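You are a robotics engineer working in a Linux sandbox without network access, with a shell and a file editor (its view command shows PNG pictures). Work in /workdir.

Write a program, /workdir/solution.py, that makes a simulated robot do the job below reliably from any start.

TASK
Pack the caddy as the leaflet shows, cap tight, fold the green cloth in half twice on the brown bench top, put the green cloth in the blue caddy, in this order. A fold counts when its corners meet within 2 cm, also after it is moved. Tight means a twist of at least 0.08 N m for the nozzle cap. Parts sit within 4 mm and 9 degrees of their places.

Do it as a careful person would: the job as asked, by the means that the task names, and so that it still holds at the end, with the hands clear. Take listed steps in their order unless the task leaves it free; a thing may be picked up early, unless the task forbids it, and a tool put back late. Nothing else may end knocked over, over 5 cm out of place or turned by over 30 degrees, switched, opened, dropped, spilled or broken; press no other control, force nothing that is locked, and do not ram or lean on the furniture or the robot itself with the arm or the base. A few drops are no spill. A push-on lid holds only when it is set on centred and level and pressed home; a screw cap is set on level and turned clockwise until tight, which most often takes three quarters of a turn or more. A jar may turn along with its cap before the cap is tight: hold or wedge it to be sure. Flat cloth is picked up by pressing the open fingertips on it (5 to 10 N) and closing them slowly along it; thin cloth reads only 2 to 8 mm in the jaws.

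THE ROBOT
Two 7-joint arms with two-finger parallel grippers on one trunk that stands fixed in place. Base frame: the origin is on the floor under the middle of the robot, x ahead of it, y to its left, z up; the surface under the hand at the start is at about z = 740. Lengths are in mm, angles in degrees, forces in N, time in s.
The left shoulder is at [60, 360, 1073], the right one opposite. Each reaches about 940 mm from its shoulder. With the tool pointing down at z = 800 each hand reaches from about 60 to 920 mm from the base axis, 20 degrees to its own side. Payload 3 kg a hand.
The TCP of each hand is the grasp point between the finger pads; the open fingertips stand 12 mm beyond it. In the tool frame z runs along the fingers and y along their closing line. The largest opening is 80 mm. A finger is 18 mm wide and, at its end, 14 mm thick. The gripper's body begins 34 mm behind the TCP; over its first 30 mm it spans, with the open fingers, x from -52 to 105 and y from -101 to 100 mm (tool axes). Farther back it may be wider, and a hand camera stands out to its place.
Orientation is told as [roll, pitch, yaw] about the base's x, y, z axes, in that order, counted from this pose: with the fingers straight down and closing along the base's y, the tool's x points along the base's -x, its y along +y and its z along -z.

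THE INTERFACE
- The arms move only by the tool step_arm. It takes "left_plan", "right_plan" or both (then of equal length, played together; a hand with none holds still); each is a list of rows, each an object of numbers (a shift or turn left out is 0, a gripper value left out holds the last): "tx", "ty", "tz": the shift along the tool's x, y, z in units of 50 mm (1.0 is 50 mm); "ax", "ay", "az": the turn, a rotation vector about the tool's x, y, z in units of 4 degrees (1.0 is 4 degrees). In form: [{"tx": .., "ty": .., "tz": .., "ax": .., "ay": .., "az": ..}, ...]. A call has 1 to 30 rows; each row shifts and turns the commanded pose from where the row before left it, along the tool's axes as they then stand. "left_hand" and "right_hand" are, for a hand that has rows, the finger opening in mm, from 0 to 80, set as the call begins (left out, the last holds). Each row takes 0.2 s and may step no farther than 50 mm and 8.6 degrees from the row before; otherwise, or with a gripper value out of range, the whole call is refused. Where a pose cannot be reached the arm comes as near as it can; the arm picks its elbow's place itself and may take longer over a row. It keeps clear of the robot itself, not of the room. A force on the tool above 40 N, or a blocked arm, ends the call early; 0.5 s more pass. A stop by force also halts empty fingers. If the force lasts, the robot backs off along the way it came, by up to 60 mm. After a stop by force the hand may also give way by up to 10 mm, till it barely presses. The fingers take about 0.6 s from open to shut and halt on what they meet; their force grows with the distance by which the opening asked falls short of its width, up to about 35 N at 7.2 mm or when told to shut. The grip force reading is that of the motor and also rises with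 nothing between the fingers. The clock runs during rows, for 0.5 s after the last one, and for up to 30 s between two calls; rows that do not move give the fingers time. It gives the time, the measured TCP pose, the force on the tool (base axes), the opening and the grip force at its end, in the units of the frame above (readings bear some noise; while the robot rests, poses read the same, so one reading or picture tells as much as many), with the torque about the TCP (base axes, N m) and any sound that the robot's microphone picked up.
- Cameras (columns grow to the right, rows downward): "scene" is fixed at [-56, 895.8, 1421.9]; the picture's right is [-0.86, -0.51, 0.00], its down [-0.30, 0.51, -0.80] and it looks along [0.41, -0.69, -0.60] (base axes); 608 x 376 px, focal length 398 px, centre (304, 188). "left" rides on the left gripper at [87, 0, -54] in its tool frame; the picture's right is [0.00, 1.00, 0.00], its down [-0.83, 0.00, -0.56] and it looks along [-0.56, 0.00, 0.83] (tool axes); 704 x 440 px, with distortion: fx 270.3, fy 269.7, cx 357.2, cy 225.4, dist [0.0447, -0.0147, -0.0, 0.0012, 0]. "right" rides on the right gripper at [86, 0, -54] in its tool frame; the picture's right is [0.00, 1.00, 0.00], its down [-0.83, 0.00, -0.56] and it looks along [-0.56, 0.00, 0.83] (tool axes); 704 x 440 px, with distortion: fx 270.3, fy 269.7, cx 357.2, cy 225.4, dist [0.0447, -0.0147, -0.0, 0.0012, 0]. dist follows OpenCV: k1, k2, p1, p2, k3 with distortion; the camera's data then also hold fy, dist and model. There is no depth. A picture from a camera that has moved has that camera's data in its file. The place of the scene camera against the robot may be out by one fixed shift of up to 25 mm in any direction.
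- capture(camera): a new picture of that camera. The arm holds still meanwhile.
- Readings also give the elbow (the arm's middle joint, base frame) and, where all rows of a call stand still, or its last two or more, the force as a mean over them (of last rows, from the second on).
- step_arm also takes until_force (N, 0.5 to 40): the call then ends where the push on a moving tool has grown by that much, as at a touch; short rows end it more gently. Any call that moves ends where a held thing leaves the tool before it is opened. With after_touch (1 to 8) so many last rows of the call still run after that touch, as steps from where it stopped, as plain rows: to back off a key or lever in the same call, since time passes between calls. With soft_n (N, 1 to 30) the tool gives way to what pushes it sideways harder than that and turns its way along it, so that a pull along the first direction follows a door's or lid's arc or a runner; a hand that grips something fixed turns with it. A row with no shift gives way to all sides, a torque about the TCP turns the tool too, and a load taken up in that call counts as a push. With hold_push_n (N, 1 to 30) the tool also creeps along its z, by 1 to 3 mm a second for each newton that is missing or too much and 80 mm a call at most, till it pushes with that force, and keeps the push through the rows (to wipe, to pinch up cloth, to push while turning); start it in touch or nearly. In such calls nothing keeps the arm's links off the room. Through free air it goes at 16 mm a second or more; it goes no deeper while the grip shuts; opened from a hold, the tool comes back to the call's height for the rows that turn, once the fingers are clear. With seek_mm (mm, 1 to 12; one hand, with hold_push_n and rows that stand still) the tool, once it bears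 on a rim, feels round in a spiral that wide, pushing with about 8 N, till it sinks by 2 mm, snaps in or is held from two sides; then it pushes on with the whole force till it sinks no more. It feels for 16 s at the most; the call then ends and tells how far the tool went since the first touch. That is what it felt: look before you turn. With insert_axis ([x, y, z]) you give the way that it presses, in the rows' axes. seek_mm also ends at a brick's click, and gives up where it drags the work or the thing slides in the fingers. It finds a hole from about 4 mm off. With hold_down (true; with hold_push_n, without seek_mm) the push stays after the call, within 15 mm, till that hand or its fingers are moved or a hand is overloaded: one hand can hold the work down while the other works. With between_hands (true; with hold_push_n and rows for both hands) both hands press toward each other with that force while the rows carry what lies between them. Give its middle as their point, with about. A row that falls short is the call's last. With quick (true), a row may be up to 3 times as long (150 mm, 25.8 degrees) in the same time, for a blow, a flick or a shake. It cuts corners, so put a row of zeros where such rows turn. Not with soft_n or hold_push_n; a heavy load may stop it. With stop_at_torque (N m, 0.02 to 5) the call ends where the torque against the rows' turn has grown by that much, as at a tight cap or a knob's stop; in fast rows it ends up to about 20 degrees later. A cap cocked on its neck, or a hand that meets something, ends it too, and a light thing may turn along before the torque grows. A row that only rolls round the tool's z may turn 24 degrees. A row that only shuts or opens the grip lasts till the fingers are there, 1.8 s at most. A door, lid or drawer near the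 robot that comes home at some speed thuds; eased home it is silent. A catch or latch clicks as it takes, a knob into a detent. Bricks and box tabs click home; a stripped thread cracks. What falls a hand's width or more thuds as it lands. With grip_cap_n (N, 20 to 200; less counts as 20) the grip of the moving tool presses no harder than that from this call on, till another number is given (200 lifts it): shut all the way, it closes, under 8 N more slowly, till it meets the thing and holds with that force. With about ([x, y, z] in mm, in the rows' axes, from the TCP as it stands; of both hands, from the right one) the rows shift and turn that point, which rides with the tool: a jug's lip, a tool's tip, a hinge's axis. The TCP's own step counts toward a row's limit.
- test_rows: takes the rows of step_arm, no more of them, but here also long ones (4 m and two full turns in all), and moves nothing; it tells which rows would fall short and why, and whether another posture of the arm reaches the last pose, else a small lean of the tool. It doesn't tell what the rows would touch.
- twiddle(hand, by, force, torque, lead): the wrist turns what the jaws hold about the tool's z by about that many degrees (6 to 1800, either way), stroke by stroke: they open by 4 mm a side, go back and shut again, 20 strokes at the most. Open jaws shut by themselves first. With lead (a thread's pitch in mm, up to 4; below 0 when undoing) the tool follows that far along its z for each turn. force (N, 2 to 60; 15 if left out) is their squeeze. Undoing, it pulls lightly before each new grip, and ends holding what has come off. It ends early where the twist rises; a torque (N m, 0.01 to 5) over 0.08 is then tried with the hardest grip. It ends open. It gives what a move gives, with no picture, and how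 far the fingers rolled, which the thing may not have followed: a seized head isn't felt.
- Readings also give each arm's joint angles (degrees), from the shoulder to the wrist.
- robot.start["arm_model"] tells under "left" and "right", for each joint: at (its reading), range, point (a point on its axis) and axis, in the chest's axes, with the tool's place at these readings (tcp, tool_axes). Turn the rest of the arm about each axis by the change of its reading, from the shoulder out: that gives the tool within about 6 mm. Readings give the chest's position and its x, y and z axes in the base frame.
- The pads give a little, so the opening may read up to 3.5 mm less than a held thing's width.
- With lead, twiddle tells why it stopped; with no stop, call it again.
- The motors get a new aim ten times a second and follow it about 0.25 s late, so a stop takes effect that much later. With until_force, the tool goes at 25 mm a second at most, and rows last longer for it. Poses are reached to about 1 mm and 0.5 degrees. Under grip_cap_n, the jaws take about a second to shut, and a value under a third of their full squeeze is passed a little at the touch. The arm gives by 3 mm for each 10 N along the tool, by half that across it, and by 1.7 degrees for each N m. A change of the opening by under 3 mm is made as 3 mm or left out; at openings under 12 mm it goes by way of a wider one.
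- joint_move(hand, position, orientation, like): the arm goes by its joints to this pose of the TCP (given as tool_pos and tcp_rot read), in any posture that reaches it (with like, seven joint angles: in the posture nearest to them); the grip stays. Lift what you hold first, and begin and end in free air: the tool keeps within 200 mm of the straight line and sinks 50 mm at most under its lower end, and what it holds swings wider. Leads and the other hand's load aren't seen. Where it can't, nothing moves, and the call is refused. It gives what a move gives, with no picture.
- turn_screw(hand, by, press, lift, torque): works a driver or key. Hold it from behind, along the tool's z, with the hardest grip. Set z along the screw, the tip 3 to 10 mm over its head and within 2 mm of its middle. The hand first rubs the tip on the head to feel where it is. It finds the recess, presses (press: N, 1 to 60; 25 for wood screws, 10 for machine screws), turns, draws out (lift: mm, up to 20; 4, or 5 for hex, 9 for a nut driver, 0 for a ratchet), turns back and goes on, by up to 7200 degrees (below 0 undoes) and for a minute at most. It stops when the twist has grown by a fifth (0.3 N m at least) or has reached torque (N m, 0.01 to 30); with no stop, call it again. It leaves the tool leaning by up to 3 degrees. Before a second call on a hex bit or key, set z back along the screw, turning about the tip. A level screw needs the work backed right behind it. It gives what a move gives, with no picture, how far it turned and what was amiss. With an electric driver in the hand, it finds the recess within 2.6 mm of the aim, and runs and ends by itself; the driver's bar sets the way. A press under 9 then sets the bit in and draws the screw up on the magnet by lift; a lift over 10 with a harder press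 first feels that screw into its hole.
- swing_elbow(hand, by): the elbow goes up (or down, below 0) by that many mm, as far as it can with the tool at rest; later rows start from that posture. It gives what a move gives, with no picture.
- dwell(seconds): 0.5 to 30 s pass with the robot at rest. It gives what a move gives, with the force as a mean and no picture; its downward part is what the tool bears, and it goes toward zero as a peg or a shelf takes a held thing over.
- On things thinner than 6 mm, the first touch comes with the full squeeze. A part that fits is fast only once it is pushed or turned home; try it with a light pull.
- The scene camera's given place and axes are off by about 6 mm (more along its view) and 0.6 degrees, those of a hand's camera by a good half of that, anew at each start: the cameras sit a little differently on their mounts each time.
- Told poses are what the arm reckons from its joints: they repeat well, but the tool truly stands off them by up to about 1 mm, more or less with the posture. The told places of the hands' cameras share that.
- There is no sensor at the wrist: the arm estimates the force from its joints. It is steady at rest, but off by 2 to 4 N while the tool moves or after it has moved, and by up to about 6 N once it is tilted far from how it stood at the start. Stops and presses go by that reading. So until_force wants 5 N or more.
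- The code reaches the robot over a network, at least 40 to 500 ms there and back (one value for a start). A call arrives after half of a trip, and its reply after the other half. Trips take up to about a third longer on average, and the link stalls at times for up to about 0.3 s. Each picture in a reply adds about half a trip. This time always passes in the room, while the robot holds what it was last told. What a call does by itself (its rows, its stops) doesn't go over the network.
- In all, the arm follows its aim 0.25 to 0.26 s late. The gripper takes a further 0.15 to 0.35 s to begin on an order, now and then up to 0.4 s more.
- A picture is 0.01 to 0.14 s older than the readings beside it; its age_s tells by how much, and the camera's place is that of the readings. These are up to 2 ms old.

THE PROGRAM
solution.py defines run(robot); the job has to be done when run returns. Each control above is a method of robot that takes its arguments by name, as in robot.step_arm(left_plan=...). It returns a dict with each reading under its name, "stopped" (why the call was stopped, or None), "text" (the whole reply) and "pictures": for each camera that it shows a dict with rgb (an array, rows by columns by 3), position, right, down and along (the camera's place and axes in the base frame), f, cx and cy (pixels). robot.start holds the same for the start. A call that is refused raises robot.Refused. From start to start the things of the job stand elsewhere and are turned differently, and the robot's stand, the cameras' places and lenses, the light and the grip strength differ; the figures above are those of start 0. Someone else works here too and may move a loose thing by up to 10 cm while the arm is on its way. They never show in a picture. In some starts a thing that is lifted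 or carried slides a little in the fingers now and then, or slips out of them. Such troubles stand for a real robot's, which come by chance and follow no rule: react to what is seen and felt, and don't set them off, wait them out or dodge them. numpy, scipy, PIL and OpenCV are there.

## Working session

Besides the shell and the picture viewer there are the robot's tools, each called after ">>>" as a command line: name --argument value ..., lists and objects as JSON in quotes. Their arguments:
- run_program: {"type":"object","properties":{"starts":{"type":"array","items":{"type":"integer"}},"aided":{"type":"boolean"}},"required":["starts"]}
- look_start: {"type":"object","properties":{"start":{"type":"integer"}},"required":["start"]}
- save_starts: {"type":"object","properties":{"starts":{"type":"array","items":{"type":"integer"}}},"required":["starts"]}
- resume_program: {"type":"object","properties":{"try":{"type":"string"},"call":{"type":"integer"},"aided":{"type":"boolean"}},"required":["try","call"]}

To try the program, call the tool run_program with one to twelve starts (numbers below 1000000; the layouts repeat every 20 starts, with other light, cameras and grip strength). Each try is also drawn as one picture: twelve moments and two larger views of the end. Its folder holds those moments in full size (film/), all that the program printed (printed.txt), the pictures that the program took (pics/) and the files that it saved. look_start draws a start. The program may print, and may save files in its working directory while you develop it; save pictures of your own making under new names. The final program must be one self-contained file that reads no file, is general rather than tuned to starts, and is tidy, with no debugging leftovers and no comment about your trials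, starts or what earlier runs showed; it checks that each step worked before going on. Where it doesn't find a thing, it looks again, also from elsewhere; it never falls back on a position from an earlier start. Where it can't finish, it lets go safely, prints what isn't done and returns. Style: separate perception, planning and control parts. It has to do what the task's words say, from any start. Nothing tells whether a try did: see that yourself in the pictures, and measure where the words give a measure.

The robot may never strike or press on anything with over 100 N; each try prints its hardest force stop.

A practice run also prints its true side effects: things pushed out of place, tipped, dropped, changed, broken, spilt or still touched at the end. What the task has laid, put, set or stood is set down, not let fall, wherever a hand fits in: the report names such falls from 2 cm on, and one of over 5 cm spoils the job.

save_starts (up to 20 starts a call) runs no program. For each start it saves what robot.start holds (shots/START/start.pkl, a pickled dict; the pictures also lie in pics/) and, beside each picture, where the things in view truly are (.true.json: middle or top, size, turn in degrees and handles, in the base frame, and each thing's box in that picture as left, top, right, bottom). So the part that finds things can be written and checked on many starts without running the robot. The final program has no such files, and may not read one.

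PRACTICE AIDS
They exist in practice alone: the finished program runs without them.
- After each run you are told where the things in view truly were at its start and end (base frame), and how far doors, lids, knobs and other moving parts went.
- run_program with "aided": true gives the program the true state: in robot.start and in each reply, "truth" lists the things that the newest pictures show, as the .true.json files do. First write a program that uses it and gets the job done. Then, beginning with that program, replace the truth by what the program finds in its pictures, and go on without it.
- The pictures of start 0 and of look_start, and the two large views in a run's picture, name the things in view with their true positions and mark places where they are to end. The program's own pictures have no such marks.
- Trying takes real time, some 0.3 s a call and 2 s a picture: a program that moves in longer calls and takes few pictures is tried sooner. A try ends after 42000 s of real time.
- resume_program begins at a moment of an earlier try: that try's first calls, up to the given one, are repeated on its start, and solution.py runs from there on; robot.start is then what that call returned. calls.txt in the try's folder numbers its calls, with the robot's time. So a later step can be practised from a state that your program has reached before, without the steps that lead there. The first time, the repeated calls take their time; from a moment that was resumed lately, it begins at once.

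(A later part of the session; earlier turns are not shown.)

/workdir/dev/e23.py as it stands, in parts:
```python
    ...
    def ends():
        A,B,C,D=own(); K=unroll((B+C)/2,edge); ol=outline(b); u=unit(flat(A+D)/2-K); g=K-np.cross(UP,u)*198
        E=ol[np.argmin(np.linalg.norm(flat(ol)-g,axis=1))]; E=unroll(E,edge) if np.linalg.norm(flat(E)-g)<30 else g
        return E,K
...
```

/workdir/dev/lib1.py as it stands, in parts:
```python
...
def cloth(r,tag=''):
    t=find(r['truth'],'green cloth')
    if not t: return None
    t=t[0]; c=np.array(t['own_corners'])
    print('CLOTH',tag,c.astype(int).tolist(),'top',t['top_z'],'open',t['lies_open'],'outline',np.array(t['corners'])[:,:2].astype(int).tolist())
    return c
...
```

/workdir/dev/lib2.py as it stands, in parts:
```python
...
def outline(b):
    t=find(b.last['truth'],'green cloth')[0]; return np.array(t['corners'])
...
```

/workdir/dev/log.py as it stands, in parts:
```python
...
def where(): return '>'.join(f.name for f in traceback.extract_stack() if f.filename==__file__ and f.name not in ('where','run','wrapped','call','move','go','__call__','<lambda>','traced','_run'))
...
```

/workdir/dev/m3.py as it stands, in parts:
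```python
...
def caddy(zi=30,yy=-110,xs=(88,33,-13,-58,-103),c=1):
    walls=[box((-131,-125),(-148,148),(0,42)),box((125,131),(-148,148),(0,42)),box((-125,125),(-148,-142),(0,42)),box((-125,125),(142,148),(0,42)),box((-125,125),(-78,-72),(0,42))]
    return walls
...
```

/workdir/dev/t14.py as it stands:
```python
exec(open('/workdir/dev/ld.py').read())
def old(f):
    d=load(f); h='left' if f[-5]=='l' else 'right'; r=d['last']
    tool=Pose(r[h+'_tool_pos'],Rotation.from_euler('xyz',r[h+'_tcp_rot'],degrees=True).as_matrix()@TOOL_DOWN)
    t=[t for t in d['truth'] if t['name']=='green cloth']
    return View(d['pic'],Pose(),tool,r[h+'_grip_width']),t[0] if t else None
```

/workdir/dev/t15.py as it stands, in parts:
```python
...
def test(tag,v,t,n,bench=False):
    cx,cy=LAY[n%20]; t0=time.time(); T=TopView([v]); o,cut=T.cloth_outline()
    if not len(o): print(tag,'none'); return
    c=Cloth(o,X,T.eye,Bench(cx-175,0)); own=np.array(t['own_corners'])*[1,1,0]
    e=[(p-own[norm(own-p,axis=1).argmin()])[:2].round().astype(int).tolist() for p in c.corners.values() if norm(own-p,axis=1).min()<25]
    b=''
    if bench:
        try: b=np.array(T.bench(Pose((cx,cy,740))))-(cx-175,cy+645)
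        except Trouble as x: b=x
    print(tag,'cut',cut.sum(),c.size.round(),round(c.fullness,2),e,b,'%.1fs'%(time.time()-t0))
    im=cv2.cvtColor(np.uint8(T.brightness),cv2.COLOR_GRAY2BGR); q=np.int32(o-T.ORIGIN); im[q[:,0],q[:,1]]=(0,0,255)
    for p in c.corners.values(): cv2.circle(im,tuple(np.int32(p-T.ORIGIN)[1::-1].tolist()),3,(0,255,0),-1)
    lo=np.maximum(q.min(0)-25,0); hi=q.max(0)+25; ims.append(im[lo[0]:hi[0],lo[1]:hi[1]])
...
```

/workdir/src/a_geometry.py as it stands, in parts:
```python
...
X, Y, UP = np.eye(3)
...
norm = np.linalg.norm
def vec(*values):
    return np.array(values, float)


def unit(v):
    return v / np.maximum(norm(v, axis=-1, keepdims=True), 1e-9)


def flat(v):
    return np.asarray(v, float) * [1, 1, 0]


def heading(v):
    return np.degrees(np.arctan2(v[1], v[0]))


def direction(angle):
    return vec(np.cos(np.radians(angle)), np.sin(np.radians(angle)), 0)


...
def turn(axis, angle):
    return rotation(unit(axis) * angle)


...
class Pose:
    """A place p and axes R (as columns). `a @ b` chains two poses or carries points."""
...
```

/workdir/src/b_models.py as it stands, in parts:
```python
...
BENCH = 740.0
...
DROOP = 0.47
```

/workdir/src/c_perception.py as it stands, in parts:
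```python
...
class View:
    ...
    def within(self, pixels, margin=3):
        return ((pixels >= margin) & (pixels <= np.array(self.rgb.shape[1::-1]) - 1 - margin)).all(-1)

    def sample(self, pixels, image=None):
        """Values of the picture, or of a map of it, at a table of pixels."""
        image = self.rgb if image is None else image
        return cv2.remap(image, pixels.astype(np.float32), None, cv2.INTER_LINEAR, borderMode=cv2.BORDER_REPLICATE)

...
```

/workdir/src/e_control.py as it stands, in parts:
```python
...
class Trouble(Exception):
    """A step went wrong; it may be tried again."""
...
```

View /workdir/dev/v.png

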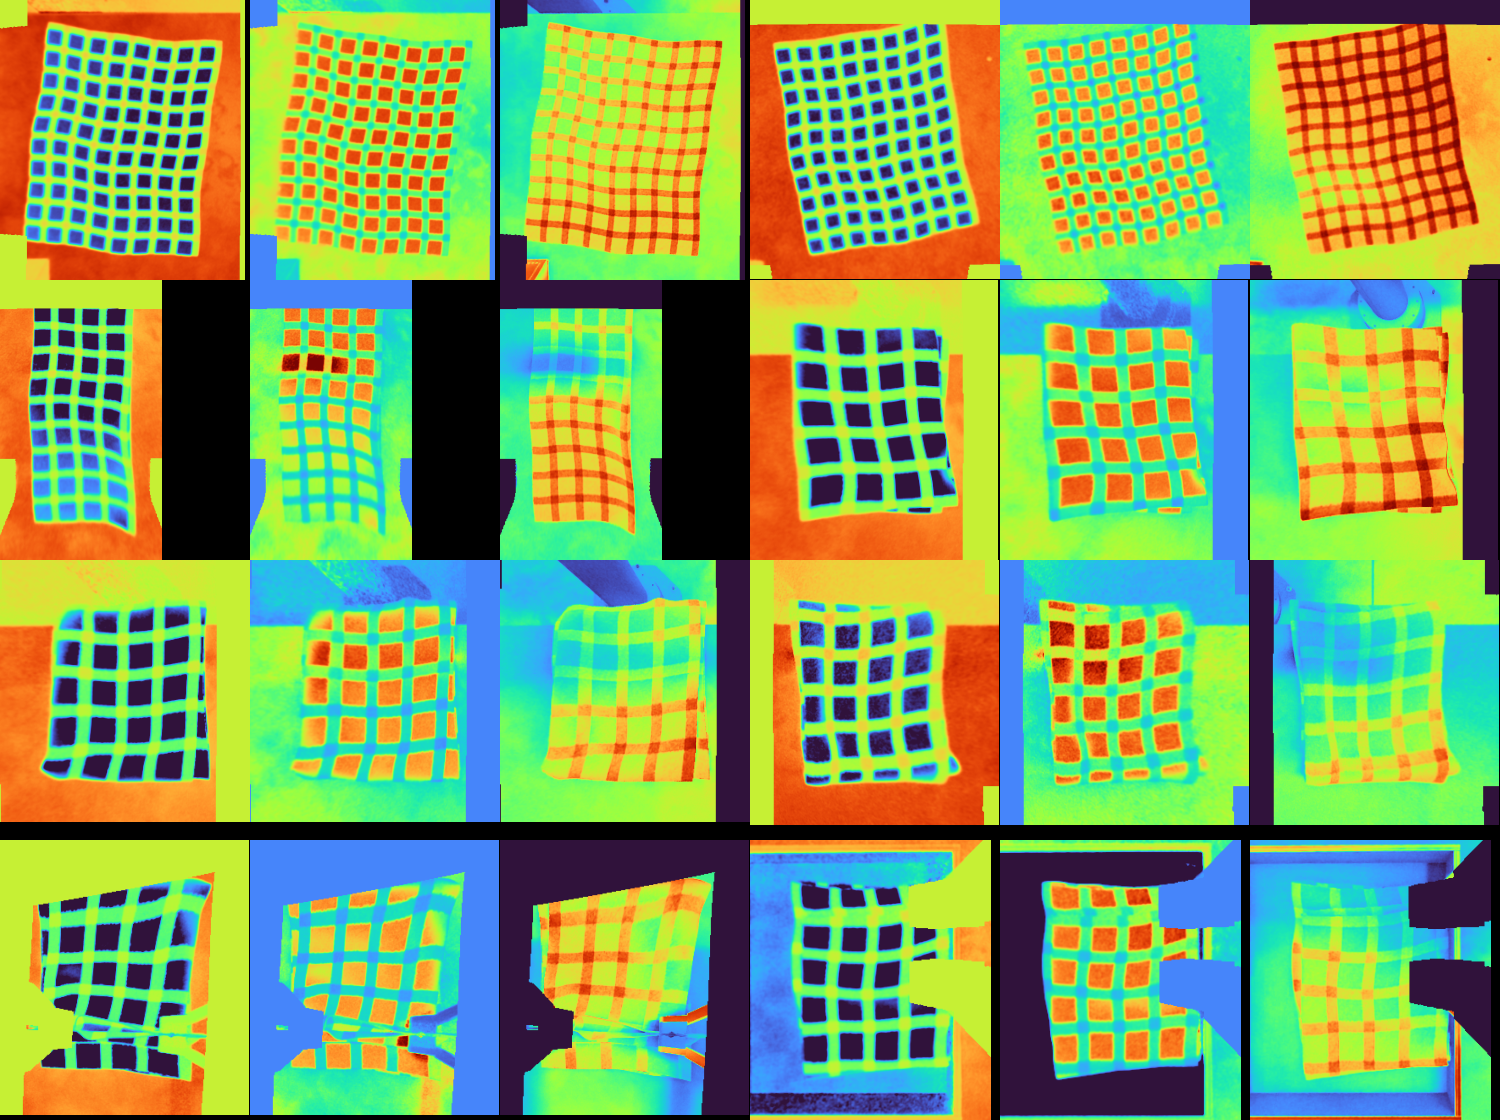

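```bash
cd /workdir; cat > src/c_sight.py <<'E'


Bench = namedtuple("Bench", "near left")


def near(mask, distance):
    return cv2.distanceTransform(np.uint8(~mask), cv2.DIST_L2, 5) <= distance


def closed(mask, radius):
    return ~near(~near(mask, radius), radius)


class TopView:
    """Pictures of the bench redrawn as seen from straight above, one cell a millimetre, x down and y across."""

    ORIGIN, SIZE = vec(130, -420, 0), (960, 1220)

    def __init__(self, views, level=BENCH + 2):
        points = np.stack(np.meshgrid(*map(np.arange, self.SIZE), [level], indexing="ij"), -1)[:, :, 0] + self.ORIGIN
        total, count = 0, 0
        for view in views:
            clear = np.ones(view.rgb.shape[:2], np.uint8)
            for shape, pose in view.blockers:
                for solid in shape.solids:
                    cv2.fillConvexPoly(clear, cv2.convexHull(np.int32(view.pixels(pose @ solid.corners))), 0)
            pixels = view.pixels(points)
            seen = view.within(pixels) & (view.sample(pixels, cv2.erode(clear, np.ones((9, 9)))) > 0)
            total = total + seen[..., None] * view.sample(pixels, np.dstack([view.chroma, view.rgb[..., 1]]))
            count = count + seen
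        self.eye, self.seen, self.x = views[0].pose.p, count > 0, points[..., 0]
        self.redness, self.yellowness, self.brightness = np.moveaxis(total / np.maximum(count, 1)[..., None], 2, 0)
        self.greenness = (self.yellowness - self.redness) / 2
        green = (self.greenness > 0.22) & (self.yellowness > 0.09) & (self.redness < -0.12)
        _, labels, stats, middles = cv2.connectedComponentsWithStats(np.uint8(green))
        areas = stats[:, cv2.CC_STAT_AREA]
        self.green = green & ((areas > 15) & (areas < 8000))[labels]
        self.squares = middles[(areas > 250) & (areas < 2500)]

    def cloth_outline(self, bench):
        """Points round the patch with the most green squares, and which of them lie where the sight ends."""
        checked = closed(self.green, 9)
        stripes = checked & ~near(self.green, 3) & self.seen
        if stripes.sum() < 300:
            raise Trouble("the cloth is not to be seen")
        redness, yellowness, brightness = (np.median(values[stripes])
                                           for values in (self.redness, self.yellowness, self.brightness))
        on_brown = (self.redness < redness + 0.15) & (self.yellowness > yellowness - 0.13)
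        over_floor = self.greenness > (yellowness - redness) / 2 - 0.045
        pale = np.where(self.x > bench.near + 3, on_brown, over_floor) & near(self.green, 20) & self.seen
        pale &= self.brightness > 0.5 * brightness
        mask = cv2.morphologyEx(np.uint8(checked | pale), cv2.MORPH_OPEN, np.ones((3, 3))) > 0
        contour = max(cv2.findContours(np.uint8(closed(mask, 10)), cv2.RETR_EXTERNAL, cv2.CHAIN_APPROX_NONE)[0],
                      key=lambda line: sum(cv2.pointPolygonTest(line, tuple(p), False) > 0 for p in self.squares))
        y, x = contour[:, 0].T
        return np.c_[x, y, 0 * x] + self.ORIGIN, near(~self.seen, 3)[x, y]

    def agrees(self, earlier, place):
        """Whether the green squares round a place lie where they lay in an earlier view."""
        x, y = np.maximum((place - self.ORIGIN)[:2].astype(int) - 150, 0)
        now, before = (mask[x:x + 300, y:y + 300] for mask in (self.green & earlier.seen, near(earlier.green, 4)))
        return now.sum() > 1000 and before[now].mean() > 0.9

    def bench(self, caddy):
        """The x of the brown top's near edge and the y of its left edge."""
        def last_brown(redness, seen):
            profile = np.array([np.percentile(line[shown], 80) if shown.sum() > 60 else np.nan
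                                for line, shown in zip(redness, seen)])
            drops = np.nan_to_num(profile[:-6] - profile[6:])
            if drops.max() < 0.07:
                raise Trouble("the bench's edge is not to be seen")
            return drops.argmax() + 3

        x, y = (caddy.p - self.ORIGIN)[:2].astype(int)
        maps = cv2.GaussianBlur(self.redness, (0, 0), 1.5), ~near(~self.seen, 6) & ~near(self.green, 22)
        edge = x - last_brown(*(values[x::-1, y + 170:y + 600] for values in maps))
        left = y + 400 + last_brown(*(values[edge + 10:x + 350, y + 400:].T for values in maps))
        return Bench(*self.ORIGIN[:2] + (edge, left))


def corner(outline, first, second):
    """The corner of an outline toward two directions, by the sides that meet there."""
    a, b = outline @ first, outline @ second
    tip = np.argmax(a + b)
    sides = [np.append(along[(np.abs(along[tip] - along) < 16) & (np.abs(across[tip] - across - 19) < 14)], along[tip])
             for along, across in ((a, b), (b, a))]
    return first * np.percentile(sides[0], 65) + second * np.percentile(sides[1], 65)


class Cloth:
    """The cloth as a four-cornered patch, unrolled where it hangs over the edge.

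    Its long side runs along `ahead`. corners[end, side]: 1 is the end ahead and the side to the left, -1 the other.
    """

    def __init__(self, top, outline, ahead, bench):
        _, size, angle = cv2.minAreaRect(np.float32(outline[:, :2]))
        along = max([direction(angle + 90 * k) for k in range(4) if size[k % 2] > max(size) - 55], key=ahead.dot)
        self.top, self.corners = top, {}
        for end, side in itertools.product((-1, 1), repeat=2):
            point = corner(outline, along * end, np.cross(UP, along) * side)
            droop = DROOP * max(bench.near - point[0], 0)
            point = point + flat(point - top.eye) * droop / (top.eye[2] - BENCH)
            self.corners[end, side] = point - X * droop * DROOP / 2
        length, width = (sum(key[k] * point for key, point in self.corners.items()) / 2 for k in (0, 1))
        self.centre, self.size = sum(self.corners.values()) / 4, vec(norm(length), norm(width))
        self.ahead = unit(length + np.cross(width, UP))
        self.fullness = cv2.contourArea(np.float32(outline[:, :2])) / self.size.prod()

    def measures(self, size):
        return (np.abs(self.size - size) < 35).all() and 0.82 < self.fullness < 1.15

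    def middle_of(self, end):
        return (self.corners[end, -1] + self.corners[end, 1]) / 2

    def end_frame(self, end):
        """A frame at the middle of an end, with its x into the cloth."""
        across = unit(self.corners[end, 1] - self.corners[end, -1])
        return Pose(self.middle_of(end), turn(UP, heading(-end * (self.ahead + np.cross(across, UP)))))
E
cat > /tmp/e.py <<'E'
s=open('/workdir/dev/t15.py').read()
s=s.replace("o,cut=T.cloth_outline()","o,cut=T.cloth_outline(Bench(cx-175,0))").replace("Cloth(o,X,T.eye,Bench(cx-175,0))","Cloth(T,o,X,Bench(cx-175,0))")
open('/workdir/dev/t15.py','w').write(s)
E
python3 /tmp/e.py; OMP_NUM_THREADS=1 timeout 550 python3 dev/t15.py; grep -n "near\b" src/[bcd]_[mp]*.py | head -20; sed -n 40,67p dev/kin.py
```

```text
036_start200/v007.pkl cut 15 [412. 333.] 0.98 [[0, -18], [-1, -6], [11, -15], [8, -4]] the bench's edge is not to be seen 0.6s
036_start200/v008.pkl cut 116 [403. 330.] 0.99 [[23, -5], [5, 3], [17, -2], [14, 7]] the bench's edge is not to be seen 0.4s
036_start201/v007.pkl cut 409 [404. 297.] 1.0 [[1, -3], [5, -16], [3, -5]] the bench's edge is not to be seen 0.4s
036_start201/v008.pkl cut 329 [380. 324.] 1.0 [[14, -2], [3, -3], [2, 0]] the bench's edge is not to be seen 0.3s
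036_start202/v007.pkl cut 127 [403. 318.] 1.0 [[-1, -3], [0, -14], [1, -3], [1, 0]] the bench's edge is not to be seen 0.3s
036_start202/v008.pkl cut 231 [395. 325.] 0.99 [[18, -3], [1, 2], [1, -3], [2, 0]] the bench's edge is not to be seen 0.3s
036_start203/v007.pkl cut 177 [405. 309.] 1.01 [[0, -1], [0, 3], [2, -3]] the bench's edge is not to be seen 0.4s
036_start203/v008.pkl cut 88 [396. 325.] 1.0 [[0, -3], [18, 4], [2, -3], [2, 1]] the bench's edge is not to be seen 0.3s
032_start112/br.pkl cut 222 [272. 201.] 0.97 [[7, 0]]  0.3s
032_start112/d1l.pkl cut 223 [167. 194.] 0.91 [[6, 1]]  0.2s
032_start149/bl.pkl cut 198 [273. 199.] 0.98 [[4, -3]]  0.2s
032_start149/d1r.pkl cut 258 [166. 194.] 0.93 [[-1, 2]]  0.2s
032_start34/bl.pkl cut 199 [241. 198.] 0.97 [[8, 9]]  0.2s
032_start34/d1l.pkl cut 274 [163. 191.] 0.95 [[8, -3]]  0.2s
032_start34/el.pkl cut 0 [216. 175.] 0.88 [[-6, 5]]  0.2s
032_start34/g2l.pkl cut 154 [189. 174.] 0.93 []  0.2s
032_start49/bl.pkl cut 166 [347. 163.] 0.98 [[3, -2]]  0.2s
032_start49/d1r.pkl cut 315 [215. 181.] 0.91 [[2, 3]]  0.2s
032_start49/er.pkl cut 0 [203. 180.] 0.92 [[-3, 6]]  0.2s
032_start5/bl.pkl cut 162 [344. 159.] 0.99 [[0, 0]]  0.2s
032_start5/d1r.pkl cut 314 [210. 181.] 0.89 [[5, -4]]  0.2s
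032_start5/er.pkl cut 0 [217. 180.] 0.87 [[-16, 17]]  0.2s
032_start5/g2l.pkl cut 162 [204. 140.] 0.98 []  0.2s
032_start7/bl.pkl cut 164 [345. 159.] 0.98 [[1, 4]]  0.2s
src/b_models.py:52:        near = points @ self.planes[:, :3].T + self.planes[:, 3] + depth
src/b_models.py:54:        share = near / np.where(np.abs(near - far) < 1e-9, 1e-9, near - far)
src/b_models.py:55:        enter = np.where(near > 0, np.where(far > 0, 2, share), 0).max(-1)
src/b_models.py:56:        return enter < np.where((near <= 0) & (far > 0), share, 1).min(-1)
src/d_planning.py:150:            near = self.points[self.points[:, 2] > low[2] + (gap - 0.7) * (solid.colour == "pad")]
src/d_planning.py:151:            near = near[((near > low) & (near < high)).all(1)]
src/d_planning.py:154:            gap = min(gap, height + 7 if height > 0.3 else -1, solid.distance(into @ near).min(initial=gap))
src/d_planning.py:327:    """The tool pose that puts the hand's camera as near to the eye as is comfortable, with the target in sight."""
                for it in range(7):
                    d,e,pts=s.step(q,pt,Rt,free)
                    if e<2e-3: break
                    free&=(q+d>s.lo)&(q+d<s.hi); q=np.clip(q+d,s.lo,s.hi)
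                else: return None
                margin=min(margin,np.minimum(q-s.lo,s.hi-q).min()); speed=max(speed,np.abs(q-q0).max()); stuck+=not free.all()
                cost=max(cost,max(0,1200-pts[3,2])/15+max(0,q[3]*-1+50)/2)
            p0,R0=p,R; qs.append(q)
        return cost+stuck*2+max(0,12-margin)*2-margin*.2+max(0,speed-12)*.7,qs,margin,speed
    def postures(s,p,R):
        az=ang(p-210*R[:,2]-s.point[0]); out=[]
        for q3 in (0,-20,20,-40,40,-60,60,-80):
            for q5 in (0,110,-110):
                q=np.array([az-q3*.7,25,q3,125,q5,50,0.]); Q=s.chain(q)[1]; x=Q.T@R[:,0]
                q[6]=(np.degrees(np.arctan2(x[1],x[0]))+225)%360-225
                q=s.ik(p,R,np.clip(q,s.lo,s.hi),free=(0,1,3,4,5,6))
                if q is not None and all(np.abs(q-o).max()>5 for o in out): out.append(q)
        return out
    def best_posture(s,way):
        res=[(r[0]+abs(q[2])*.03,q,r) for q in s.postures(*way[0]) for r in [s.follow(q,way)] if r]
        return sorted(res,key=lambda r:r[0])
def gap(A,B): return np.linalg.norm(A[...,:,None,:]-B[...,None,:,:],axis=-1).min()
def best_pair(arm,ways):
    opt={}
    for h in ('right','left'):
        opt[h]=[(c,q,np.array([arm[h].bones(k) for k in r[1]])) for c,q,r in arm[h].best_posture(ways[h])]
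        if not opt[h]: return 999,None,0
    return min(((a[0]+b[0]+max(0,190-g)/2+500*(g<135),{'left':a[1],'right':b[1]},g) for a in opt['left'] for b in opt['right'] for g in [gap(a[2],b[2])]),key=lambda r:r[0])
```

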